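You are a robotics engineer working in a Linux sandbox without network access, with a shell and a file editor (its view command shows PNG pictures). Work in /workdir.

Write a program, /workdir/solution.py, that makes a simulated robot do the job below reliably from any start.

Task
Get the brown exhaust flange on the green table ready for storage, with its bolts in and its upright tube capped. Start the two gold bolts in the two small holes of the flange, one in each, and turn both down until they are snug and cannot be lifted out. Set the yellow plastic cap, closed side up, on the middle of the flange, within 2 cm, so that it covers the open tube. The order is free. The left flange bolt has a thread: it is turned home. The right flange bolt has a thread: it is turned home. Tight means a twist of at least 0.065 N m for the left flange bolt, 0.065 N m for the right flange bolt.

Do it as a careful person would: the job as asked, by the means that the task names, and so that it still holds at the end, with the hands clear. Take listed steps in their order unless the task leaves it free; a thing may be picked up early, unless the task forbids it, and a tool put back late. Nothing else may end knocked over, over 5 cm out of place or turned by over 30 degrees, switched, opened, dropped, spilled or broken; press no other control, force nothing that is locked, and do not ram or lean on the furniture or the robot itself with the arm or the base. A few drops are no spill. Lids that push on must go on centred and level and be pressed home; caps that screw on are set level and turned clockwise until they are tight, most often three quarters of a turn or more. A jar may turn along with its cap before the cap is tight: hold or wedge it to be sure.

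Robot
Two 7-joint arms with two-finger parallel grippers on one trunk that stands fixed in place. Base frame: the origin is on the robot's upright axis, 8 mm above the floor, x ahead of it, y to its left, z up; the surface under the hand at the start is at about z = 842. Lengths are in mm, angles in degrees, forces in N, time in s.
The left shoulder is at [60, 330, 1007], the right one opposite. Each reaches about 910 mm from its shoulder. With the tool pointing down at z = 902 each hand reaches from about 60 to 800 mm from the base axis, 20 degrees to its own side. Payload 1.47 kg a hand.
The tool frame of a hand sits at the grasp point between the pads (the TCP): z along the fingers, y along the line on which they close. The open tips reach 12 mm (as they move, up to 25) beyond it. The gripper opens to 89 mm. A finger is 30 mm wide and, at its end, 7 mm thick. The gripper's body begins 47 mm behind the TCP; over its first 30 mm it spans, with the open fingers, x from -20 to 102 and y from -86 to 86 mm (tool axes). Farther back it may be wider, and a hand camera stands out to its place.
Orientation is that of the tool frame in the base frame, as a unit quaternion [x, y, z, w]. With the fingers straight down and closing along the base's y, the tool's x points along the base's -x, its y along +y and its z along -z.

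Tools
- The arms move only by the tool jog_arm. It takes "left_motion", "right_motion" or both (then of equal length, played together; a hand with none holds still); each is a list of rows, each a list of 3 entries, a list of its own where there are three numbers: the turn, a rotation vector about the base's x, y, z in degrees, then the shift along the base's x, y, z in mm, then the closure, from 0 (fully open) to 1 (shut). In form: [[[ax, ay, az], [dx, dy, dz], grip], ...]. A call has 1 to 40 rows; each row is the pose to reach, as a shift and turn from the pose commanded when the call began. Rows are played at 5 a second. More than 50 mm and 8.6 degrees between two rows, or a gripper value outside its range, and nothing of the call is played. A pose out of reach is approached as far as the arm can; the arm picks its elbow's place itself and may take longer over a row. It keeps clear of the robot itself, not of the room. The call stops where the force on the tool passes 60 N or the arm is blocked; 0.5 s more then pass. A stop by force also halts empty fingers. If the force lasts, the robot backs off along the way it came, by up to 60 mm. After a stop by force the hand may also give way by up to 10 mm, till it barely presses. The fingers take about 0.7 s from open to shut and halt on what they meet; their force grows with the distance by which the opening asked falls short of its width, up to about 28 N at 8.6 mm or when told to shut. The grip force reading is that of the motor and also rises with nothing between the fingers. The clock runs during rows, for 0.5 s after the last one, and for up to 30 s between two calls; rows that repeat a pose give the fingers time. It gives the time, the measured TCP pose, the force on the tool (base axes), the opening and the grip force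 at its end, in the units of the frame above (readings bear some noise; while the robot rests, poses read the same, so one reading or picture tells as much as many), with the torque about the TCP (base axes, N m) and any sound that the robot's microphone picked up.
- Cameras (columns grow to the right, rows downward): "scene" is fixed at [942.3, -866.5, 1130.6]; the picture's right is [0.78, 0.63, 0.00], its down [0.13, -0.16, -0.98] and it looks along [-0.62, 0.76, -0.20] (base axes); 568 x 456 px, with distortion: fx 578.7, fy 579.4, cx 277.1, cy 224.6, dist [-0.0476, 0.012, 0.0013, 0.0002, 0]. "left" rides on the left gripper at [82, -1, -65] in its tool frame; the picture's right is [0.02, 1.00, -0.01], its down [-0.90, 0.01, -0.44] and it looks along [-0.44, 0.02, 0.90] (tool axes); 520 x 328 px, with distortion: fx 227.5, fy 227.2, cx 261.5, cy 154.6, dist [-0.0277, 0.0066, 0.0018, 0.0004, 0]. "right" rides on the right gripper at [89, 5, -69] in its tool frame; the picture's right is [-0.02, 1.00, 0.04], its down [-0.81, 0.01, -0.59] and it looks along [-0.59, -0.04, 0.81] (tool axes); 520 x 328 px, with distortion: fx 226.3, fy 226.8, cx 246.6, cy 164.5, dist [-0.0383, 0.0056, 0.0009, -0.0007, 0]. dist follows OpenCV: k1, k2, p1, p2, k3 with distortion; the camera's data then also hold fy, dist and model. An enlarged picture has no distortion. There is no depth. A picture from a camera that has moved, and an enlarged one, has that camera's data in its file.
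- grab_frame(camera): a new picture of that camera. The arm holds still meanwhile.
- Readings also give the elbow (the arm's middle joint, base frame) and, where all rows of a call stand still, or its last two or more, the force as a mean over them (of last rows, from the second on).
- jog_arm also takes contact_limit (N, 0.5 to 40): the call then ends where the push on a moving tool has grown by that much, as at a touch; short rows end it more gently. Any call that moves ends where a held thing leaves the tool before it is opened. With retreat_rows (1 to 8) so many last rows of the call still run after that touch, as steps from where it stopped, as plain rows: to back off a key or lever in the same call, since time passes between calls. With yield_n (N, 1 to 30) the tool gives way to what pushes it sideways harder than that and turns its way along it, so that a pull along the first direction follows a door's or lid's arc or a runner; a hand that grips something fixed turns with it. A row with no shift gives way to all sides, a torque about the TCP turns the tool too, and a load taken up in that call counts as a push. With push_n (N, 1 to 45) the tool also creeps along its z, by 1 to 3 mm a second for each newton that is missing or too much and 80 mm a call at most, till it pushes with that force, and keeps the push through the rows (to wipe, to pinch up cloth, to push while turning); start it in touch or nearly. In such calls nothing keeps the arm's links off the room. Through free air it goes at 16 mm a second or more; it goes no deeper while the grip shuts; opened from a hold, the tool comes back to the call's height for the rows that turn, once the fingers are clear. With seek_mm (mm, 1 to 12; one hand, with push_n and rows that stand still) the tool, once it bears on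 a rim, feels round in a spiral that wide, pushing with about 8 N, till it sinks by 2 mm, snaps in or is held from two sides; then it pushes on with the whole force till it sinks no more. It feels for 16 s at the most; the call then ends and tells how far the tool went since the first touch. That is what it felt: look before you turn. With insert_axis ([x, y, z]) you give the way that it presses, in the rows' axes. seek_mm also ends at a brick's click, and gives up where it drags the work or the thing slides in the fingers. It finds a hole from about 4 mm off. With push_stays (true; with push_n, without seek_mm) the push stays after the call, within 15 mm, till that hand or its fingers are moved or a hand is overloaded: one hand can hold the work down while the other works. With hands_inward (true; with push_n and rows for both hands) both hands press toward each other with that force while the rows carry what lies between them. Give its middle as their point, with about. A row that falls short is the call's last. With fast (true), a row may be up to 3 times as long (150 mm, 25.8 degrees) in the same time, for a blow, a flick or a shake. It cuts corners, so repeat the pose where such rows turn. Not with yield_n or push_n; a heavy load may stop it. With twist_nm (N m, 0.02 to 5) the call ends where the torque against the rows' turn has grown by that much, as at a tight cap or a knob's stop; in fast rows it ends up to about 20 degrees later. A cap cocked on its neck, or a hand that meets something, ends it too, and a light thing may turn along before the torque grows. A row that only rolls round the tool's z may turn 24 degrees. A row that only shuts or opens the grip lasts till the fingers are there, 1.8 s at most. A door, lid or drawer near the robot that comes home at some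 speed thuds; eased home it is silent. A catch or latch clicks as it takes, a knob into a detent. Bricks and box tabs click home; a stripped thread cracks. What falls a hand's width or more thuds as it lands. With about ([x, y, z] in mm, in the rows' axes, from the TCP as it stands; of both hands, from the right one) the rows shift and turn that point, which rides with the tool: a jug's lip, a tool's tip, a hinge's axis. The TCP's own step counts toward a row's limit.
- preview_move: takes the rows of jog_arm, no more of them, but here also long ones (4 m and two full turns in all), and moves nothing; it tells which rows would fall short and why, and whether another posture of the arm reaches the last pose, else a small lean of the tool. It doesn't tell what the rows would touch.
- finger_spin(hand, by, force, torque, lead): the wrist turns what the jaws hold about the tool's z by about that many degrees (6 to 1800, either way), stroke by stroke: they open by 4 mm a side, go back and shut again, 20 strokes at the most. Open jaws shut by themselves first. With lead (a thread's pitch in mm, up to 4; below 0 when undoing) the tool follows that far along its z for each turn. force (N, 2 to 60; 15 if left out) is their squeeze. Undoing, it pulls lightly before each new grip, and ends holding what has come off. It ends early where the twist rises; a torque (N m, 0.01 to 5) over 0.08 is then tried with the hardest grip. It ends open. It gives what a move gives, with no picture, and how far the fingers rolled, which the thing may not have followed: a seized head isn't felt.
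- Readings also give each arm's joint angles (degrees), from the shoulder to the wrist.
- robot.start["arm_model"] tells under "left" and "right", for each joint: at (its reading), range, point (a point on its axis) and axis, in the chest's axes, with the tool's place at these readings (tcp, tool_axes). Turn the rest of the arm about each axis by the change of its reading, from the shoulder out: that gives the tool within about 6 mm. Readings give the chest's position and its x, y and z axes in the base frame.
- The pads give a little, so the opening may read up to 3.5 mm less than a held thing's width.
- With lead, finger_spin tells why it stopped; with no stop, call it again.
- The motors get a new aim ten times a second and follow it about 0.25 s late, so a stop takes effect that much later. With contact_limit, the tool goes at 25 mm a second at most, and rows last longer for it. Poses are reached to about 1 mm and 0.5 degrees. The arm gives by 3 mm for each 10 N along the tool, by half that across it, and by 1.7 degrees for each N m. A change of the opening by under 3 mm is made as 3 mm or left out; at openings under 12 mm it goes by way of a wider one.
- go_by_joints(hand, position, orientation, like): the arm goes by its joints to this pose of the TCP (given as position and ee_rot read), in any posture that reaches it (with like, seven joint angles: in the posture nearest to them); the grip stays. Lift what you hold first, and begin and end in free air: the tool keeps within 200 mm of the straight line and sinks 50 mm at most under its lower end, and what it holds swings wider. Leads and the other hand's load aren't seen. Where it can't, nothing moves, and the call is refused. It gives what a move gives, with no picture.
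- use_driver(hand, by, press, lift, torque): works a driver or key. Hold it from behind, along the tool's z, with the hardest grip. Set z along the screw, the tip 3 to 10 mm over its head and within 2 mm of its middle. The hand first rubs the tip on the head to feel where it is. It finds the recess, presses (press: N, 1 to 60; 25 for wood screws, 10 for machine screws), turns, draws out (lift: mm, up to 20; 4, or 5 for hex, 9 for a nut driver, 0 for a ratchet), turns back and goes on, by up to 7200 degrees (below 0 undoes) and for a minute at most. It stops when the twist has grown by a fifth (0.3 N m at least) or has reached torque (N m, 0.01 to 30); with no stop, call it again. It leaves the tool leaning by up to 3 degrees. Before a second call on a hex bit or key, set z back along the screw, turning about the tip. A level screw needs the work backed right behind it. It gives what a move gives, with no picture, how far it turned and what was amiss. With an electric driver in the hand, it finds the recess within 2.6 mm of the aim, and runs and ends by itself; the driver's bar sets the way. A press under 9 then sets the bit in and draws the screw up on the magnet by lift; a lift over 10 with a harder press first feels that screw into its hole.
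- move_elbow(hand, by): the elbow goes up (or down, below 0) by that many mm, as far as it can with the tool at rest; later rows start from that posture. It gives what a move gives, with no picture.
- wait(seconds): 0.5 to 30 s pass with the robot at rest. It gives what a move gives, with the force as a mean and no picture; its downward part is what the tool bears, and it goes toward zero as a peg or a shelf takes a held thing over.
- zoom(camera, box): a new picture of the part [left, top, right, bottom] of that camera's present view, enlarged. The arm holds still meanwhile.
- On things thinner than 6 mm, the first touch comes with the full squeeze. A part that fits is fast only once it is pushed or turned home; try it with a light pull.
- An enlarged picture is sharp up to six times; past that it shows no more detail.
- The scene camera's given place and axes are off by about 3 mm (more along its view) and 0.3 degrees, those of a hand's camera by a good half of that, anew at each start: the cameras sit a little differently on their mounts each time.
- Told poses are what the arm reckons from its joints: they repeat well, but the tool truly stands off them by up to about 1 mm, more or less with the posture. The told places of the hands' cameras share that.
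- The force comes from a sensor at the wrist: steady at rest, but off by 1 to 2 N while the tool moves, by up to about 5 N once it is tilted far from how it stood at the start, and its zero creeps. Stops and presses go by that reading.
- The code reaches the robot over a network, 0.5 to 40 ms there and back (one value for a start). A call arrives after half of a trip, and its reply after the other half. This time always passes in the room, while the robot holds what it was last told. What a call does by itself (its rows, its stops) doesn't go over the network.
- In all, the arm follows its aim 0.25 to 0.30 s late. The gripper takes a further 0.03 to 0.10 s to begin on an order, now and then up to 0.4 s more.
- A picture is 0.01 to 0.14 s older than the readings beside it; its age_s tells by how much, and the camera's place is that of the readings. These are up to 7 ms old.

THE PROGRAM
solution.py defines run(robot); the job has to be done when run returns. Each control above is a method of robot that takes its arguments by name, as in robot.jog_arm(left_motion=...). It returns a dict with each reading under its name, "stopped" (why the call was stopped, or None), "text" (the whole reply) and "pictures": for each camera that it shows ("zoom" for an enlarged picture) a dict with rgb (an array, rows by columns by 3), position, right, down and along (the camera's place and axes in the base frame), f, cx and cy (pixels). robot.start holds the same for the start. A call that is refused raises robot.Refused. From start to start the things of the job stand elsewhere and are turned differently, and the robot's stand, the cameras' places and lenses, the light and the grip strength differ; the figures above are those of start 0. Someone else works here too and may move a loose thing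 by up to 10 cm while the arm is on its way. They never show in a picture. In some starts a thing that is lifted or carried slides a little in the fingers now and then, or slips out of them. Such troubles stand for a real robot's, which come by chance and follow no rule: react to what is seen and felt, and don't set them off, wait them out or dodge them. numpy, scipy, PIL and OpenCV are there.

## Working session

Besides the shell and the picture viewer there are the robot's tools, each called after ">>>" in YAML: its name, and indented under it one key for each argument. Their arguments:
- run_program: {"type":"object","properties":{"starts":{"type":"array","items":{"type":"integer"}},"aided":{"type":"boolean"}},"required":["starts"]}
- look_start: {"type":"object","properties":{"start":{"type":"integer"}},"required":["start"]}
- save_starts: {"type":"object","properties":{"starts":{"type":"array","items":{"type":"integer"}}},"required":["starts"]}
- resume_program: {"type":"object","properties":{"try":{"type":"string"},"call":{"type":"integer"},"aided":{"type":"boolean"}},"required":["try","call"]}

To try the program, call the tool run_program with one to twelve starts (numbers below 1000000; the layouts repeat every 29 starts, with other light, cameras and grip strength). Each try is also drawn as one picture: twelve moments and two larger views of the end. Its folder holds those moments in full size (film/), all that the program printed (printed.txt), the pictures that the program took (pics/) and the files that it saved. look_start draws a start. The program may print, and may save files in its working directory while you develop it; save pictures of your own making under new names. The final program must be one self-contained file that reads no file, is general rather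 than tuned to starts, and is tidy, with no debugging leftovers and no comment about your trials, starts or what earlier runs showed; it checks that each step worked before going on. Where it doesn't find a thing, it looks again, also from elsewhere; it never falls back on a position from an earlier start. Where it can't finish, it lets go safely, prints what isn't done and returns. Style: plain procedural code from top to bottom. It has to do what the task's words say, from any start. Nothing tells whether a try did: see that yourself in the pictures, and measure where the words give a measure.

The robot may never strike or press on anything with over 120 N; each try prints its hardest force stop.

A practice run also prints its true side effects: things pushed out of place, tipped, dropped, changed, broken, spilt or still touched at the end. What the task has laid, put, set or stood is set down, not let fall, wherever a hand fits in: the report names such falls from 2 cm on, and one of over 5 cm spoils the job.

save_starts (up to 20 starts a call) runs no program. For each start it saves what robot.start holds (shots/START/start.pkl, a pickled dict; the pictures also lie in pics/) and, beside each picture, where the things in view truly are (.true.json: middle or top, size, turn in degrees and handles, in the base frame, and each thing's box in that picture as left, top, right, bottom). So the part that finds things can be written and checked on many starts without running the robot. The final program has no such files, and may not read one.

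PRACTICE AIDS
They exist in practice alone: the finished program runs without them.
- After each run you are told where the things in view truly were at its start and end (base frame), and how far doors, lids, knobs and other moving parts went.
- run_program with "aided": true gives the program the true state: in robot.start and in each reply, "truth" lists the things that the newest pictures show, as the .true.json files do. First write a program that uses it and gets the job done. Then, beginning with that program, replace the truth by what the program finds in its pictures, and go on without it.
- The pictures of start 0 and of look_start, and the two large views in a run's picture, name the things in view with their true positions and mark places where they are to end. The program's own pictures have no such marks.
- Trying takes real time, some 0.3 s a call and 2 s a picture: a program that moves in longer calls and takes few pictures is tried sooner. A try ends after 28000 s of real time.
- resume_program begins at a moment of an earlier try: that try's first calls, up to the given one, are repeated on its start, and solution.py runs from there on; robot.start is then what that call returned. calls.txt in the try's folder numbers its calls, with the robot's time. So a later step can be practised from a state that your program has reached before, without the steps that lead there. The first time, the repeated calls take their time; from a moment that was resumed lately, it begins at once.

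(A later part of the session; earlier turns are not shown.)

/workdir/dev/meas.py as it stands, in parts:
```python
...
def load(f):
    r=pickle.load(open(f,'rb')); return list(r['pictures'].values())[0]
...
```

```bash
cd /workdir && cat dev/debug.py dev/lg.sh dev/build.sh dev/ed.py; cat dev/x_snug.py; ls runs
```

```text
# ---- practice-only instrumentation
import traceback as _tb, time as _time
np.set_printoptions(suppress=True, linewidth=200, precision=1)
_LOG = []
def _log(*a): _LOG.append(' '.join(str(x) for x in a))
def _f(x):
    if isinstance(x, tuple) and len(x) == 2 and isinstance(x[0], np.ndarray) and x[0].shape == (3, 3):
        return f"<{x[1]} y{bearing(x[0][:,0]):.1f} t{tilt_of(x):.1f}>"
    if isinstance(x, dict): return x.get('name', '.')
    if isinstance(x, (tuple, list)): return '(' + ','.join(_f(y) for y in x) + ')' if len(x) < 4 else f'[{len(x)}]'
    if isinstance(x, np.ndarray): return str(x) if x.size < 8 else f'[{len(x)}]'
    if isinstance(x, float): return f'{x:.2f}'
    return '.' if callable(x) else str(x)
_J = {}
def _wrap(name):
    fn = globals().get(name)
    if fn is None: return
    def w(*a, **k):
        if a and isinstance(a[0], dict) and 'robot' in a[0]: _J['job'] = a[0]
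        try: r = fn(*a, **k)
        except Exception as e:
            _log('!', name, repr(e)); raise
        extra = ''
        j = _J.get('job')
        if name in ('see_flange', 'measure_flange', 'feel_height'): extra = _f(j['flange']) + f" sup {_J.get('sup',0):.2f}"
        if name in ('measure_flange', 'feel_height') and j['flange']: extra += f" me {j['mount_error'].round(2).tolist()} sc {length(j['flange'][0][0]):.4f} table {j['table']:.1f}"
        if name == 'see_load' and j['load']: extra = f"{j['load']['in_hand'][1]} axis {np.degrees(j['load']['in_hand'][0][:2,2])} sup {_J.get('sup',0):.2f}"
        if name == 'see_bolt_in_hole': extra = f"sup {_J.get('sup',0):.2f}"
        _log('>', name, ' '.join(_f(x) for x in a[1:]), '=', _f(r), extra)
        return r
    globals()[name] = w
for _n in 'see_flange measure_flange feel_height park_other_arm see_load see_bolt_in_hole match_patch search_cylinder_head search_flange take_hold put_down cap_is_on_tube plan_rearranging roomy_spots catch_thread final_stroke make_room_to_work fit_bolt fit_cap'.split(): _wrap(_n)
_es = edge_support
def edge_support(*a):
    _J['sup'] = _es(*a); return _J['sup']
class _R:
    def __init__(s, r): s._r = r; s.start = r.start; s.Refused = r.Refused; s.n = 0; s.last = {}
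    def __getattr__(s, name):
        def call(**k):
            r = getattr(s._r, name)(**k); s.n += 1
            if 'time' in r:
                h = 'left' if 'left_motion' in k else 'right' if 'right_motion' in k else _J['job']['hand']
                rows = k.get(h + '_motion', [[0, 0, 0]])
                st = present_stance({'reading': r, 'hand': h})
                ex = [l[:150] for l in r['text'].split('\n') if not l.startswith(('chest', 'left_', 'right_', 'time')) and 'joints allow' not in l]
                _log(f"{s.n} {r['time']} {name[:3]} {h[0]}{len(rows)}", {a: b for a, b in k.items() if 'motion' not in a} or '', st, 'F', r[h + '_force'], 'Mz', r[h + '_moment'][2], 'w', r[h + '_width'], 'q', [round(q) for q in r[h + '_joint angles']], 'el', round(r[h + '_elbow'][2]), ex or '')
            else:
                tr = []
                for t in r.get('truth') or []:
                    if 'flange' in t['name'] or 'cap' in t['name']:
                        d = f"{t['name'][:5]}{[int(x) for x in t['centre']]}y{t['yaw']:.0f}t{t['tilt']}"
                        j = _J.get('job')
                        if j and j['load'] and j['load']['kind']['name'] in t['name'] and length(t['centre'] - tool_pose(j)[1]) < 50: d += f" inhand{unplace(tool_pose(j), t['centre'])}"
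                        if s.last.get(t['name']) != d: tr.append(d); s.last[t['name']] = d
                _log(s.n, name, k.get('camera', r['text'][:200]), k.get('box', ''), ' '.join(tr))
                for p in r.get('pictures', {}).values():
                    j = _J.get('job')
                    if j: _J.setdefault('pics', []).append((s.n, {a: b for a, b in p.items() if a != 'rgb'}, tool_pose(j), reading_of(j, 'width'), {a: (j[a] if a != 'load' or not j[a] else dict(j[a], kind=j[a]['kind']['name'])) for a in ('mount_error', 'table', 'flange', 'cylinder_head', 'load', 'hand', 'mount')}))
            return r
        return call
_run = run
def run(robot):
    import pickle
    t = _time.process_time()
    try: _run(_R(robot))
    except Exception: print(_tb.format_exc()[-900:])
    finally:
        _log('cpu', _time.process_time() - t)
        open('log.txt', 'w').write('\n'.join(_LOG)); pickle.dump(_J.get('pics'), open('pics.pkl', 'wb'))
# usage: lg.sh RUN from to [width]
sed -n "$2,$3p" /workdir/runs/$1/log.txt | sed -e "s/stopped in row/STOP/; s/ (right hand)//; s/ (left hand)//; s/  */ /g; s/\[ /[/g; s/{'contact_limit': \([0-9.]*\)}/cl\1/; s/{'twist_nm': \([0-9.]*\)}/tw/; s/, /,/g; s/out of reach,approached as far as the arm can/OOR/; s/zoom [a-z]* \[[0-9,]*\]/zoom/" | sed -e "s/ q \[[-0-9,]*\] el [0-9]*//; s/ jog//" | cut -c1-${4:-150}
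cd /workdir; cat src/*.py > dev/lib.py
if [ "$1" = final ]; then cp dev/lib.py solution.py; else cat dev/lib.py $1 dev/debug.py > solution.py; fi
python3 -c "import solution"; rm -rf __pycache__
import re,glob
def sub(old, new):
    hits=[p for p in sorted(glob.glob('/workdir/src/*.py')) if old in open(p).read()]
    assert len(hits)==1 and open(hits[0]).read().count(old)==1,(old,hits)
    s=open(hits[0]).read(); open(hits[0],'w').write(s.replace(old,new))
def fn(name, new):
    """replace a whole top-level function"""
    pat=re.compile(r'^def '+name+r'\(.*?(?=^\S|\Z)(?<=\n)',re.S|re.M)
    for p in sorted(glob.glob('/workdir/src/*.py')):
        s=open(p).read(); m=re.search(r'^def '+name+r'\(',s,re.M)
        if m:
            e=re.search(r'^[^\s]',s[m.end():].split('\n',1)[1],re.M)
            end=len(s) if not e else m.end()+len(s[m.end():].split('\n',1)[0])+1+e.start()
            tail='\n\n\n' if (e or not p.endswith('60_job.py')) else '\n'
            open(p,'w').write(s[:m.start()]+(new.strip('\n')+tail if new.strip() else '')+s[end:]); return
    raise KeyError(name)
def run(robot):
    job = dict(robot=robot, reading=robot.start, hand='right', asked_width=0, load=None); _J['job']=job
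    job.update(mount_error=0,table=0,flange=None,cylinder_head=None,mount=None)
    def tr():
        r=robot.zoom(camera='right',box=[100,60,420,260])
        return [(t['name'][:5],t['centre'][:2],t['yaw']) for t in r['truth'] if 'flange' in t['name']]
    def pr(tag): print(tag, present_stance(job)[:4], reading_of(job,'force'), reading_of(job,'moment')[2], reading_of(job,'width'), [l for l in job['reading']['text'].split('\n') if 'sound' in l or 'heard' in l])
    print(tr())
    jog(job, [(0*UP,0*UP)]*6, push_n=28); pr('push'); print(tr())
    for k in range(12):
        jog(job, [(-1.2*UP,0*UP)]+[(-2.4*UP,0*UP)]*2); pr(k)
        if k%3==2: print(tr())
    jog(job, [(0*UP,0*UP)]*6, push_n=1); pr('rel'); print(tr())
    set_opening(job,25); pr('open'); print(tr())
003_start0
004_start0
005_start0
006_start0
007_start0
008_start1
008_start12
008_start13
008_start21
008_start23
008_start24
008_start25
008_start4
008_start5
008_start7
009_start0
009_start12
009_start7
010_start0
010_start1
010_start12
010_start2
010_start3
010_start7
011_start2
012_start1
012_start7
013_start1
013_start2
013_start4
013_start5
013_start6
013_start8
```

```bash
cd /workdir && cat runs/013_start2/printed.txt | head -30; grep -n "without getting\|turn_home\|final_stroke" runs/013_start2/log.txt | cut -c1-200 | head -40
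```

```text
first bolt: the bolt turns without getting tight
cap: the cap is no longer where it was
done
114:> final_stroke 25 0.00 = False 
125:> final_stroke 25 0.00 = False 
136:> final_stroke 25 0.01 = False 
138:! fit_bolt RuntimeError('the bolt turns without getting tight')
177:> final_stroke 25 0.00 = True 
276:> final_stroke 25 0.00 = False 
294:> final_stroke 25 0.01 = True 
```

```bash
cd /workdir && sh dev/lg.sh 013_start2 62 180 170
```

```text
> see_load = None [0.2 -0.1 46.2] axis [0.1 -0.1] sup 0.93
49 73.9 r4 cl5 [625.6 -175.2 912.8 -9.8 -0.1] F [-0.1,0.1,-0.2] Mz 0.01 w 16.8 
50 zoom right[625,-175,882]y110t0 inhand[0.7 0. 30.8]
> see_flange [625.2 -175. 862.1] = 0.62 <[600.7 -226.9 842.1] y64.5 t0.1> sup 0.81
51 74.7 r1 cl5 [625.8 -175. 913.1 -9.9 0.3] F [-0.1,0.1,-0.3] Mz 0.01 w 16.8 
52 76.5 r16 cl3 [625.7 -175.5 909. -9.8 0.1] F [-1.0,-0.1,0.6] Mz 0.0 w 16.8 ["STOP 7: the force on the tool changed by as much as was asked; the commanded pose now lies 
53 77.8 r3 {'push_n': 5} [626.3 -175.5 908.8 -9.8 0.1] F [-1.4,-0.4,4.7] Mz 0.0 w 16.8 
54 82.7 r15 {'push_n': 5,'twist_nm': 0.06} [626.5 -174.9 907.8 40.4 -0.1] F [1.2,1.0,3.5] Mz 0.01 w 16.8 
55 83.9 r3 [626.4 -174.9 907.8 40.4 -0.1] F [0.2,1.0,2.7] Mz 0.0 w 16.8 
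56 85.0 r3 [625.8 -175.3 907.8 40.5 0.1] F [0.1,0.8,0.3] Mz 0.0 w 16.8 
57 86.2 r3 [625.8 -175.3 907.8 40.5 0.2] F [-0.1,0.3,-2.3] Mz 0.0 w 16.8 
> catch_thread 1 = True 
58 87.1 r1 [626. -175.3 908.9 40.3 0.2] F [-0.1,0.1,-0.1] Mz 0.01 w 24.8 
59 zoom exhau[600,-227,869]y-116t0 right[625,-176,877]y161t0
> see_flange [625.2 -175.5 862.1] = 1.28 <[600.9 -227.9 842.1] y64.2 t0.1> sup 0.83
60 zoom 
> see_bolt_in_hole 1 = <[625.7 -176.7 861.7] y-19.2 t0.0> sup 0.93
61 88.1 r1 cl5 [625.3 -176.1 907.9 40.5 -0.1] F [-0.4,0.2,0.2] Mz 0.01 w 24.8 
62 88.9 r1 [625.4 -176.6 907.8 40.4 -0.1] F [-0.1,0.1,-0.2] Mz 0.01 w 24.8 
63 92.5 r15 [625.5 -177.5 907.1 -19.5 0. ] F [-0.5,-0.1,0.0] Mz 0.0 w 24.8 
64 93.4 r1 [625.6 -177.2 907.1 -19.3 0. ] F [0.1,0.6,0.2] Mz 0.01 w 16.8 
65 97.6 r14 tw [625.7 -178.1 906.2 40.1 0.1] F [0.2,0.2,0.0] Mz 0.01 w 16.8 
66 98.5 r1 [625.7 -178.1 906.2 40.2 0.1] F [-0.3,0.1,0.0] Mz 0.01 w 24.8 
67 102.1 r15 [625.5 -177.4 905.9 -19.6 0. ] F [-0.2,0.1,0.2] Mz 0.01 w 24.8 
68 103.0 r1 [625.6 -177.7 905.8 -19.7 -0. ] F [0.1,-0.7,0.0] Mz 0.01 w 16.8 
69 107.6 r14 tw [626.1 -177.7 904.9 39.8 0. ] F [-0.2,0.2,0.1] Mz 0.0 w 16.8 
70 109.1 r1 [625.3 -176.9 904.9 39.8 0. ] F [-0.4,-0.4,-0.1] Mz 0.01 w 24.8 
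71 112.7 r15 [625.5 -177. 905.1 -19.9 -0.1] F [-0.2,-0.1,0.2] Mz 0.0 w 24.8 
72 113.6 r1 [625.4 -177.1 905.1 -19.9 0. ] F [-0.6,-0.6,0.0] Mz 0.01 w 16.8 
73 117.8 r14 tw [625.3 -177.2 903.9 40. 0.1] F [-0.6,0.3,0.2] Mz 0.0 w 16.8 
74 118.7 r1 [625.8 -177.7 903.9 40. 0.1] F [-0.3,0.5,0.0] Mz 0.01 w 24.8 
75 122.3 r15 [626. -177.2 904. -20.1 0.2] F [-0.3,0.2,-0.1] Mz 0.0 w 24.8 
76 123.2 r1 [626. -177.1 904.1 -20.1 0.2] F [-0.1,0.1,0.2] Mz 0.01 w 16.8 
77 127.8 r14 tw [625.8 -177.6 902.8 40.2 0.1] F [0.3,-0.4,-0.1] Mz 0.01 w 16.8 
78 128.7 r1 [625.7 -177.6 902.8 40.4 0.1] F [-0.2,0.0,0.0] Mz 0.0 w 24.8 
79 132.3 r15 [625.8 -177.2 902.4 -19.8 0.1] F [-0.3,0.2,-0.3] Mz 0.01 w 24.8 
80 133.2 r1 [625.9 -177.4 902.4 -19.8 -0. ] F [-0.4,-0.5,-0.1] Mz 0.01 w 16.8 
81 138.2 r14 tw [626. -177.2 901.4 40.2 0. ] F [-0.5,-0.1,0.0] Mz 0.01 w 16.8 
82 139.2 r1 [626. -177.2 901.4 40.3 0. ] F [-0.5,0.0,-0.3] Mz 0.01 w 24.8 
83 142.7 r15 [625.7 -177. 901.3 -19.7 0. ] F [-0.2,-0.5,0.3] Mz 0.01 w 24.8 
84 143.7 r1 [626. -177.6 901.3 -19.7 0. ] F [-0.4,-0.5,-0.1] Mz 0.01 w 16.8 
85 145.8 r14 tw [625.3 -177.6 901.1 -124.2 0.1] F [-0.5,0.1,-0.2] Mz 0.01 w 16.8 ['STOP 7: the torque grew by the amount asked; the commanded pose is now the measured one
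86 146.8 r1 [625.4 -177.6 901.1 -124.2 0.1] F [-0.2,0.1,-0.1] Mz 0.01 w 24.8 
87 148.2 r4 [625.3 -177.5 901.1 -64.3 0. ] F [-0.5,-0.1,-0.3] Mz 0.0 w 24.8 
88 149.1 r1 [625.4 -177.4 901.1 -64.3 0. ] F [-0.3,0.0,-0.3] Mz 0.01 w 16.8 
89 150.7 r5 {'push_n': 10} [626.7 -177. 901. -64.3 -0.1] F [-1.9,-0.6,9.5] Mz 0.0 w 16.8 
90 160.0 r32 {'push_n': 10,'twist_nm': 0.04} [627.9 -176.7 900. 40.4 -0.4] F [0.4,-0.4,10.0] Mz 0.02 w 16.8 
91 161.0 r2 [627.1 -176.8 900. 40.4 -0.3] F [0.7,0.5,5.9] Mz 0.0 w 16.8 
92 161.9 r2 [626.6 -176.9 900. 40.4 -0.3] F [0.8,0.4,3.4] Mz 0.01 w 16.8 
93 162.9 r2 [626.3 -176.8 899.9 40.4 -0.3] F [0.6,-0.1,2.8] Mz 0.0 w 16.8 
94 163.8 r2 [626. -177.1 899.9 40.4 -0. ] F [0.3,1.3,2.6] Mz 0.01 w 16.8 
95 164.8 r1 [625.3 -178.1 898.7 40.4 -0. ] F [-0.4,-0.1,0.1] Mz 0.01 w 24.8 
> final_stroke 25 0.00 = False 
96 165.6 r1 [625.4 -178. 898.9 40.4 -0. ] F [-0.4,0.1,0.0] Mz 0.0 w 24.8 
97 169.1 r15 [625.4 -177.9 898.8 -19.7 -0.1] F [-0.4,0.1,-0.1] Mz 0.0 w 24.8 
98 170.5 r1 [625.4 -177.7 898.8 -19.7 -0.1] F [-0.3,0.6,0.0] Mz 0.0 w 16.8 
99 172.0 r5 {'push_n': 10} [627.2 -177.5 898.7 -19.8 -0.3] F [-2.0,-0.7,9.8] Mz 0.0 w 16.8 
100 182.2 r38 {'push_n': 10,'twist_nm': 0.04} [627.6 -177.1 897.4 40. -0.4] F [0.0,0.4,9.8] Mz 0.01 w 16.8 
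101 183.1 r2 [627. -177.4 897.3 40. -0.4] F [1.3,0.9,5.7] Mz 0.01 w 16.8 
102 184.1 r2 [627. -177.4 897.3 40. -0.2] F [-0.6,0.4,4.9] Mz 0.01 w 16.8 
103 185.0 r2 [626.8 -177.4 897.3 40. -0.1] F [0.8,0.7,2.5] Mz 0.01 w 16.8 
104 186.0 r2 [625.9 -177.5 897.4 40. -0.1] F [0.7,0.3,1.9] Mz 0.01 w 16.8 
105 186.9 r1 [625.2 -177.6 896.5 40. 0.1] F [-0.6,-0.1,-0.1] Mz 0.01 w 24.8 
> final_stroke 25 0.00 = False 
106 187.7 r1 [625.3 -177.5 896.6 40. 0.1] F [-0.6,0.0,-0.1] Mz 0.01 w 24.8 
107 191.3 r15 [625.6 -178.1 896.9 -19.8 -0.1] F [-0.5,-0.2,-0.1] Mz 0.01 w 24.8 
108 192.2 r1 [624.8 -177.5 896.7 -19.8 -0.1] F [-0.6,0.0,0.0] Mz 0.02 w 16.8 
109 193.8 r5 {'push_n': 10} [627.4 -176.9 896.8 -19.8 -0.4] F [-2.3,-0.6,10.5] Mz 0.01 w 16.8 
110 202.7 r38 {'push_n': 10,'twist_nm': 0.04} [627.5 -176.9 895.1 40.1 -0.4] F [0.2,0.3,9.7] Mz 0.02 w 16.8 
111 203.7 r2 [627. -177. 895.1 40. -0.4] F [1.1,0.2,5.5] Mz 0.01 w 16.8 
112 204.6 r2 [627. -177. 895.1 39.9 -0.3] F [0.1,0.2,3.4] Mz 0.0 w 16.8 
113 205.6 r2 [626.6 -177.2 895.3 40. -0.2] F [0.8,0.3,2.8] Mz 0.01 w 16.8 
114 206.5 r2 [625.5 -177.5 895.4 40. -0.1] F [0.6,0.2,2.3] Mz 0.0 w 16.8 
115 207.5 r1 [625.7 -177.3 894.2 40. -0. ] F [-0.3,0.0,0.1] Mz 0.0 w 24.8 
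> final_stroke 25 0.01 = False 
116 208.2 r1 [625.8 -177.3 894.3 40. -0. ] F [-0.1,0.0,0.4] Mz 0.01 w 24.8 
! fit_bolt RuntimeError('the bolt turns without getting tight')
117 209.4 r3 [625.7 -177.7 937.3 40. 0.3] F [-0.6,0.1,-0.3] Mz 0.01 w 24.8 
118 210.9 wai r1 {'seconds': 1} [625.6 -177.6 937. 40. 0.3] F [-0.4,0.2,-0.2] Mz 0.01 w 24.8 
> make_room_to_work {1,-1} = None 
119 213.8 r11 [625.1 -177.2 937.3 -234.6 0.2] F [-0.6,-0.4,0.2] Mz 0.01 w 24.8 
120 216.4 r10 [625.9 -176.6 931.3 -164.9 -0.3] F [-0.3,-0.7,-0.3] Mz 0.01 w 24.8 
121 zoom exhau[600,-227,869]y-117t0 right[626,-176,866]y-140t0
> see_flange [625.6 -176.7 897.1] = 2.04 <[600.6 -227.1 842.1] y62.9 t0.1> sup 0.83
122 217.4 r2 [626.8 -176.2 931.1 -164.9 0.1] F [-0.6,0.0,0.1] Mz 0.01 w 24.8 
123 zoom 
> see_flange [626.5 -176.4 897.1] = 0.41 <[600.4 -227.3 842.1] y63.1 t0.1> sup 0.81
124 zoom 
> see_bolt_in_hole 1 = <[626.2 -176.4 851.2] y40.2 t0.0> sup 0.92
125 219.7 r7 cl5 [626. -176.6 897. -164.9 0.1] F [-0.1,0.0,-0.1] Mz 0.01 w 24.8 
126 221.9 r8 [625.9 -177. 897.7 -19.7 -0. ] F [-0.2,0.0,0.1] Mz 0.0 w 24.8 
127 222.9 r1 [625.2 -176.7 897.5 -19.7 -0. ] F [-0.1,-0.3,-0.2] Mz 0.02 w 16.8 
128 227.8 r14 tw [625.5 -176.4 896.2 40. -0.1] F [-0.5,0.2,2.9] Mz 0.01 w 16.8 
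129 228.8 r1 [625.9 -176.4 895.8 40. -0.1] F [-0.1,0.0,-0.1] Mz 0.01 w 24.8 
130 232.3 r15 [625.9 -176.5 895.3 -19.7 -0. ] F [-0.1,0.2,0.1] Mz 0.01 w 24.8 
131 233.3 r1 [625.9 -176.3 895.4 -19.7 0. ] F [0.1,0.5,0.3] Mz 0.01 w 16.8 
132 237.4 r14 tw [626.2 -176.4 894.5 39.8 -0.1] F [-0.4,0.1,0.1] Mz 0.0 w 16.8 
133 238.4 r1 [626.2 -176.4 894.6 39.9 -0.1] F [-0.4,0.1,0.1] Mz 0.01 w 24.8 
134 242.0 r15 [626.2 -176.2 894.5 -19.9 -0.2] F [-0.3,0.0,0.1] Mz 0.0 w 24.8 
135 242.9 r1 [626.3 -176.3 894.5 -19.9 -0.2] F [-0.1,-0.5,0.0] Mz 0.01 w 16.8 
136 244.5 r5 {'push_n': 10} [627.4 -175.8 894.5 -19.9 -0.3] F [-1.6,-0.3,9.5] Mz 0.01 w 16.8 
137 252.6 r38 {'push_n': 10,'twist_nm': 0.04} [628.1 -175.7 893.7 -237.7 0.2] F [-0.8,0.4,0.7] Mz -0.03 w 16.8 ['STOP 29: the torque grew by the amount asked; the command
138 254.2 r5 {'push_n': 25} [633.5 -174.3 893.2 -237.8 0.6] F [-3.3,-1.0,24.1] Mz -0.04 w 17.2 
139 255.4 r3 [634.1 -174.3 893.2 -239.7 0.6] F [-2.2,-0.6,23.8] Mz 0.04 w 17.2 
140 256.6 r3 [634.1 -174.2 893.1 -242. 0.4] F [-1.9,-1.1,23.7] Mz 0.05 w 17.2 
141 257.7 r3 [634.2 -174.2 893.1 -244.7 0.5] F [-2.2,-1.1,23.7] Mz 0.06 w 17.2 
142 258.9 r3 [634.1 -174.2 893.1 -246.7 0.5] F [-1.8,-1.0,23.8] Mz 0.07 w 17.2 
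143 260.1 r3 [634.1 -174.2 893. -249.2 0.5] F [-0.5,0.1,23.0] Mz 0.07 w 17.2 
144 261.2 r3 [634.2 -174.2 893. -251.8 0.4] F [-0.5,0.2,23.3] Mz 0.07 w 17.2 
145 262.4 r3 [634.2 -174.3 892.9 -254. 0.3] F [0.1,-0.3,23.2] Mz 0.19 w 17.2 
146 263.3 r2 [632.9 -174.6 892.8 -254.1 0.2] F [2.0,0.8,14.0] Mz 0.07 w 17.2 
147 264.3 r2 [631.3 -174.9 892.7 -254.1 0.2] F [1.5,0.3,8.4] Mz 0.06 w 17.2 
148 265.2 r2 [630.7 -175.1 892.7 -254.1 0.2] F [1.0,0.1,5.9] Mz 0.05 w 17.2 
149 266.2 r2 [630.2 -175.3 892.8 -254. 0.2] F [1.0,0.9,3.5] Mz 0.05 w 17.2 
150 267.1 r1 [629.1 -175.9 889.9 -254. 0.1] F [-0.6,-0.2,1.2] Mz 0.01 w 24.8 
> final_stroke 25 0.00 = True 
151 268.3 r3 [628.7 -175.3 932.2 -254. 0.4] F [-0.4,0.1,0.2] Mz 0.01 w 24.8 
152 zoom exhau[602,-225,869]y-119t0 right[630,-175,863]y107t0
> see_flange [626.1 -176.5 862.1] = 5.24 <[603.2 -225.1 842.1] y60.5 t0.1> sup 0.79
```

```bash
cd /workdir && cat runs/013_start5/printed.txt | head -12; grep -n "catch_thread\|make_room" runs/013_start5/log.txt | cut -c1-120 | head; N=$(grep -n "catch_thread" runs/013_start5/log.txt | head -1 | cut -d: -f1); sh dev/lg.sh 013_start5 $((N-16)) $((N+5)) 170
python3 - <<'E'
import json,glob,collections
c=collections.Counter()
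for f in glob.glob('shots/*/pics/*scene.true.json')+glob.glob('shots/*/*scene.true.json'):
    d=json.load(open(f))
    d=d if isinstance(d,list) else d.get('things',d)
    for t in d: c[(t['name'],t.get('tilt'))]+=1
print(c)
E
```

```text
second bolt: the thread did not catch
second bolt: the bolt slipped out of the fingers
second bolt: the hand fell short of its goal (stopped in row 1 (right hand): the held thing left the tool; the commanded pose is now the measured one)
second bolt: the hand has no room to turn a bolt in that hole
second bolt: the hand has no room to turn a bolt in that hole
second bolt: the hand has no room to turn a bolt in that hole
second bolt: the hand has no room to turn a bolt in that hole
second bolt: the hand has no room to turn a bolt in that hole
not done: second bolt
68:> make_room_to_work {1, -1} = None 
99:> catch_thread 1 = True 
179:> make_room_to_work {-1} = None 
215:> catch_thread -1 = False 
223:> make_room_to_work {-1} = None 
227:> make_room_to_work {-1} = None 
67 106.9 r10 [634.2 -72.3 939. -1. 0.1] F [-0.2,-0.1,-0.4] Mz -0.01 w 16.8 
68 zoom right[634,-73,908]y119t0 inhand[0.1 -0.7 31. ]
> see_flange [635.2 -72.9 904.9] = 0.46 <[678.8 -109.8 849.9] y140.1 t0.0> sup 0.79
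69 zoom 
> see_load = None [-0.6 0.3 45.8] axis [0.1 -0.6] sup 0.90
70 108.4 r4 cl5 [635.3 -74.4 919.5 -1.1 0.2] F [0.1,0.2,-0.6] Mz -0.02 w 16.8 
71 zoom right[635,-75,889]y119t0 inhand[0.2 -0.6 30.5]
> see_flange [635.1 -73.2 869.9] = 0.15 <[678.9 -109.7 849.9] y140.1 t0.0> sup 0.75
72 109.1 r1 cl5 [634.8 -72. 920.9 -0.8 -0.2] F [0.2,0.0,-0.3] Mz -0.01 w 16.8 
73 109.9 r1 [634.7 -73.5 920.8 -0.9 -0.1] F [-0.2,0.1,-0.6] Mz 0.0 w 16.8 
74 111.5 r17 cl3 [634.7 -74.1 917.8 -1.4 0.2] F [-0.1,-0.1,-0.6] Mz -0.01 w 16.8 ["STOP 6: the force on the tool changed by as much as was asked; the commanded pose now l
75 112.7 r3 {'push_n': 5} [634.7 -73.4 915.8 -1.4 0.2] F [-2.4,-0.8,5.1] Mz -0.01 w 16.8 
76 117.2 r15 {'push_n': 5,'twist_nm': 0.06} [634.6 -73.4 914.1 49.5 0.3] F [-1.8,-0.9,4.1] Mz -0.01 w 16.8 
77 118.3 r3 [634.6 -73.4 914.1 49.5 0.3] F [-0.4,-0.5,2.4] Mz 0.0 w 16.8 
78 119.4 r3 [634.6 -73.4 914.1 49.5 0.3] F [0.2,-0.1,0.5] Mz -0.01 w 16.8 
79 120.5 r3 [634.6 -73.4 914.1 49.5 0.3] F [0.5,0.3,-2.3] Mz -0.01 w 16.8 
> catch_thread 1 = True 
80 121.5 r1 [634.6 -73.4 915.6 49.2 0.3] F [0.0,-0.1,-0.1] Mz 0.0 w 24.8 
81 zoom exhau[679,-110,876]y-39t0 right[634,-74,884]y169t0
> see_flange [635.2 -73.1 869.9] = 0.96 <[678.2 -109.5 849.9] y140.4 t0.0> sup 0.78
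82 zoom 
> see_bolt_in_hole 1 = <[634.8 -73.1 868.7] y49.2 t0.0> sup 0.93
Counter({('m-ten bolt', 0): 41, ('exhaust flange', 0): 40, ('reservoir cap', 0): 40, ('fourth spark plug', 0): 40, ('left flange bolt', 0): 40, ('third spark plug', 0): 39, ('second spark plug', 0): 38, ('cylinder head', 0): 38, ('first spark plug', 0): 33, ('right flange bolt', 0): 32, ('bucket tappet', 0): 18, ('bolt dish', 0): 15, ('bearing shell', 0): 14, ('feeler gauge', 0): 12, ('tappet tray', 0): 8, ('connecting rod', 0): 5, ('bearing shell', 180): 3, ('feeler gauge', 180): 2, ('spanner', 180): 1, ('shop rag', None): 1})
```

```bash
cd /workdir && cat runs/013_start8/printed.txt | head -12; N=$(grep -n "slipped" runs/013_start8/log.txt | head -1 | cut -d: -f1); sh dev/lg.sh 013_start8 $((N-14)) $((N+4)) 200; grep -n "cylinder_head\|feel_height" runs/013_start8/log.txt | cut -c1-200
```

```text
first bolt: the bolt slipped out of the fingers
first bolt: the bolt turns without getting tight
second bolt: no loose bolt was found
not done: second bolt
> match_patch . [30] [327] [7] = (<[521.3 31.8 844.9] y63.7 t0.0>,0.87) 
36 64.1 l11 [521. 31.1 1055.8 59.3 0.1] F [0.0,-0.4,0.0] Mz 0.02 w 33.6 
37 66.9 l11 [521.7 32.7 921.6 3.8 -0.3] F [0.0,-0.1,0.2] Mz 0.03 w 33.6 
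38 zoom 
> match_patch . [30] [327] [7] = (<[521.1 31.5 844.9] y63.1 t0.0>,0.94) 
39 68.9 l7 cl5 [521.2 30.3 889.5 3.7 0.2] F [0.1,-0.3,-0.1] Mz 0.02 w 33.6 
40 zoom 
> match_patch . [30] [327] [7] = (<[521.8 31.3 844.9] y63.0 t0.0>,0.94) 
41 69.8 l1 [521.8 31.2 891.3 3.7 0.2] F [0.1,-0.4,-0.1] Mz 0.01 w 33.6 
42 70.7 l1 [521.8 31.1 891.4 3.7 0.2] F [0.2,-0.5,0.1] Mz 0.01 w 16.8 
> take_hold bolt <[521.3 31.8 844.9] y63.7 t0.0> [521.3 31.8 890.9 363.7 0. ] 17.00 [1824] = None 
43 71.9 l3 [521.5 31.7 934.7 3.7 -0.1] F [-0.2,-0.4,-0.4] Mz 0.02 w 16.8 
44 75.0 l12 [428.8 63.3 934.2 63.5 0.1] F [0.1,-0.1,-0.1] Mz 0.02 w 16.8 
45 77.8 l12 [428.7 63.7 934.6 -202. 0.1] F [0.0,0.0,0.0] Mz 0.03 w 5.3 ['STOP 12: the held thing left the tool; the commanded pose is now the measured one']
! fit_bolt RuntimeError('the bolt slipped out of the fingers')
46 78.6 l1 [428.6 64.1 940.3 -202. 0.1] F [-0.1,-0.2,0.0] Mz 0.02 w 5.3 ['heard: thud,thud']
47 80.1 wai l1 {'seconds': 1} [428.7 64.1 940.2 -202.1 0.1] F [0.1,-0.2,-0.1] Mz 0.01 w 5.3 
> make_room_to_work {1,-1} = None 
48 81.5 l4 [428.1 63.3 1055.8 -200.9 0.1] F [-0.1,-0.5,0.0] Mz 0.02 w 5.3 
32:> search_cylinder_head [ 617.4   90.5 1088.4] 847.56 = (<[ 623.4 -218.5  847.6] y75.0 t0.0>,0.55) 
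40:> feel_height  = None <[516.1 137.8 845.2] y161.2 t0.1> sup 0.83 me [-2.82, -0.81, 0.83, -0.16, 0.12, 0.01] sc 0.9978 table 845.2
```

```bash
cd /workdir && sh dev/lg.sh 013_start5 196 228 190; sh dev/lg.sh 013_start5 50 68 150
```

```text
164 286.6 r11 [642. -173.1 938.6 -78.4 0.3] F [-0.4,0.1,-0.5] Mz -0.01 w 16.8 
165 289.1 r10 [721.6 -146.9 939.3 -9.5 -0.1] F [-0.1,0.3,-0.9] Mz -0.01 w 16.8 
166 zoom left [721,-147,908]y110t0 inhand[0.6 -0.3 31.3]
> see_flange [721.9 -147.1 904.9] = 0.60 <[679.5 -109.6 849.9] y138.9 t0.0> sup 0.87
167 zoom 
> see_load = None [0.3 0.1 46.2] axis [-0.4 -0.1] sup 0.88
168 290.6 r4 cl5 [722. -147.3 920.7 -9.5 -0.6] F [-0.5,0.8,-0.5] Mz -0.02 w 16.8 
169 zoom left [721,-147,889]y110t0 inhand[1.4 0.1 31.7]
> see_flange [722.5 -147.1 869.9] = 1.00 <[679. -110.1 849.9] y139.2 t0.0> sup 0.91
170 291.7 r1 cl5 [722.3 -147.3 920.5 -9.5 -0.1] F [-0.8,0.2,-1.0] Mz 0.0 w 16.8 
171 293.8 r16 cl3 [722.8 -147.1 916.5 -9.5 -0.2] F [0.0,0.2,-1.1] Mz -0.01 w 16.8 ["STOP 8: the force on the tool changed by as much as was asked; the commanded pose now lies on the row's li
172 295.0 r3 {'push_n': 5} [722.7 -147.1 916.5 -9.5 -0.2] F [-2.0,-0.4,5.5] Mz -0.01 w 16.8 
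173 299.9 r15 {'push_n': 5,'twist_nm': 0.06} [722.9 -146.8 914.7 40.6 -0.8] F [-1.4,0.7,4.2] Mz 0.0 w 16.8 
174 301.0 r3 [723. -146.8 914.7 40.6 -0.7] F [-0.7,1.6,2.0] Mz 0.01 w 16.8 
175 302.1 r3 [723. -146.8 914.7 40.5 -0.7] F [0.4,2.9,1.6] Mz 0.0 w 16.8 
176 303.3 r3 [723. -146.8 914.7 40.5 -0.6] F [1.4,3.0,-0.7] Mz 0.0 w 16.8 
177 304.4 r3 [722.8 -147.1 914.7 40.5 -0.6] F [1.4,2.9,-1.8] Mz -0.01 w 16.8 
178 305.5 r3 [722.8 -147.1 914.7 40.5 -0.5] F [1.3,2.8,-1.8] Mz -0.01 w 16.8 
179 306.6 r3 [722.7 -147.3 914.7 40.4 -0.6] F [-0.6,1.2,-6.5] Mz -0.02 w 16.8 
> catch_thread -1 = False 
! fit_bolt RuntimeError('the thread did not catch')
180 307.8 r3 [723. -147.6 944.7 40.4 -0.4] F [-0.4,0.7,-9.6] Mz -0.02 w 18.0 
181 309.3 wai r1 {'seconds': 1} [723. -147.3 945. 40.4 -0.4] F [0.4,0.0,-9.1] Mz 0.01 w 18.0 
182 312.7 r14 [720.8 -147.8 945.9 -208.5 -0.2] F [2.0,-0.2,-6.9] Mz -0.01 w 17.2 
183 315.8 r13 [721.3 -148.1 949.3 -105. -0.3] F [0.8,0.6,0.1] Mz -0.02 w 3.6 
! fit_bolt RuntimeError('the bolt slipped out of the fingers')
184 317.3 wai r1 {'seconds': 1} [719.4 -148. 946.9 -105. -0.3] F [-0.2,0.5,-0.4] Mz -0.01 w 4.0 
> make_room_to_work {-1} = None 
185 317.7 r5 [719.5 -148. 946.9 -105. -0.3] F [-0.3,0.6,-0.5] Mz -0.01 w 4.0 ['STOP 1: the held thing left the tool; the commanded pose is now the measured one']
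! fit_bolt RuntimeError('the hand fell short of its goal (STOP 1: the held thing left the tool; the commanded pose is now the measured one)')
186 319.2 wai r1 {'seconds': 1} [719.5 -147.9 947. -105. -0.3] F [-0.1,0.4,-0.7] Mz 0.0 w 4.0 
> make_room_to_work {-1} = None 
187 320.8 r5 [660.7 -164.4 1060.2 -104.4 -0.2] F [0.2,0.6,-0.6] Mz 0.0 w 4.0 
43 71.3 r8 [632.7 -133.1 1090.1 -251. -0.1] F [-0.2,-0.8,-0.4] Mz 0.03 w 16.8 
44 grab_frame right 
45 73.5 r8 [632.7 -132.9 1090.5 49.1 -0.2] F [0.1,-0.2,-0.3] Mz -0.02 w 16.8 
46 grab_frame right 
47 zoom 
> see_flange [702.5 -108.3 849.9] = 0.19 <[702.5 -108.5 849.9] y143.6 t0.0> sup 0.85
48 79.8 r11 [642.6 -128.7 1090. -225.5 0.3] F [0.0,0.0,-0.1] Mz 0.01 w 66.8 
49 82.4 r10 [702.2 -108.8 936.7 -186.2 -0.2] F [0.1,-0.2,-0.3] Mz -0.01 w 66.8 
50 zoom 
> see_flange [702.5 -108.5 904.9] = 0.47 <[702.8 -108.4 849.9] y143.8 t0.0> sup 0.93
51 84.2 r6 cl5 [702.5 -107.8 908.3 -186.2 0.2] F [0.3,0.1,-0.3] Mz -0.01 w 66.8 
52 85.5 r1 [702.3 -108.3 908.3 -186.2 0.2] F [-0.1,-0.9,-0.4] Mz 0.07 w 50.4 
53 87.5 r7 cl10 [676. -109.3 905.1 -186.4 -0. ] F [3.1,-0.7,-0.2] Mz -0.01 w 50.0 
54 88.4 r1 [675.1 -108.2 907.2 -186.4 -0. ] F [0.2,-0.2,-0.1] Mz -0.01 w 65.6 
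55 89.7 r4 [675.3 -108.3 959.5 -186.4 0. ] F [0.8,0.1,-0.6] Mz -0.01 w 66.0 
56 zoom exhau[679,-110,876]y-40t0
> search_flange [702.8 -108.4 849.9] 180 (849.94) = (<[681.8 -108.4 849.9] y138.0 t0.0>,0.53) 
> see_flange [702.8 -108.4 849.9] = 26.31 <[679. -109.4 849.9] y140.2 t0.0> sup 0.90
> make_room_to_work {1,-1} = None 
```

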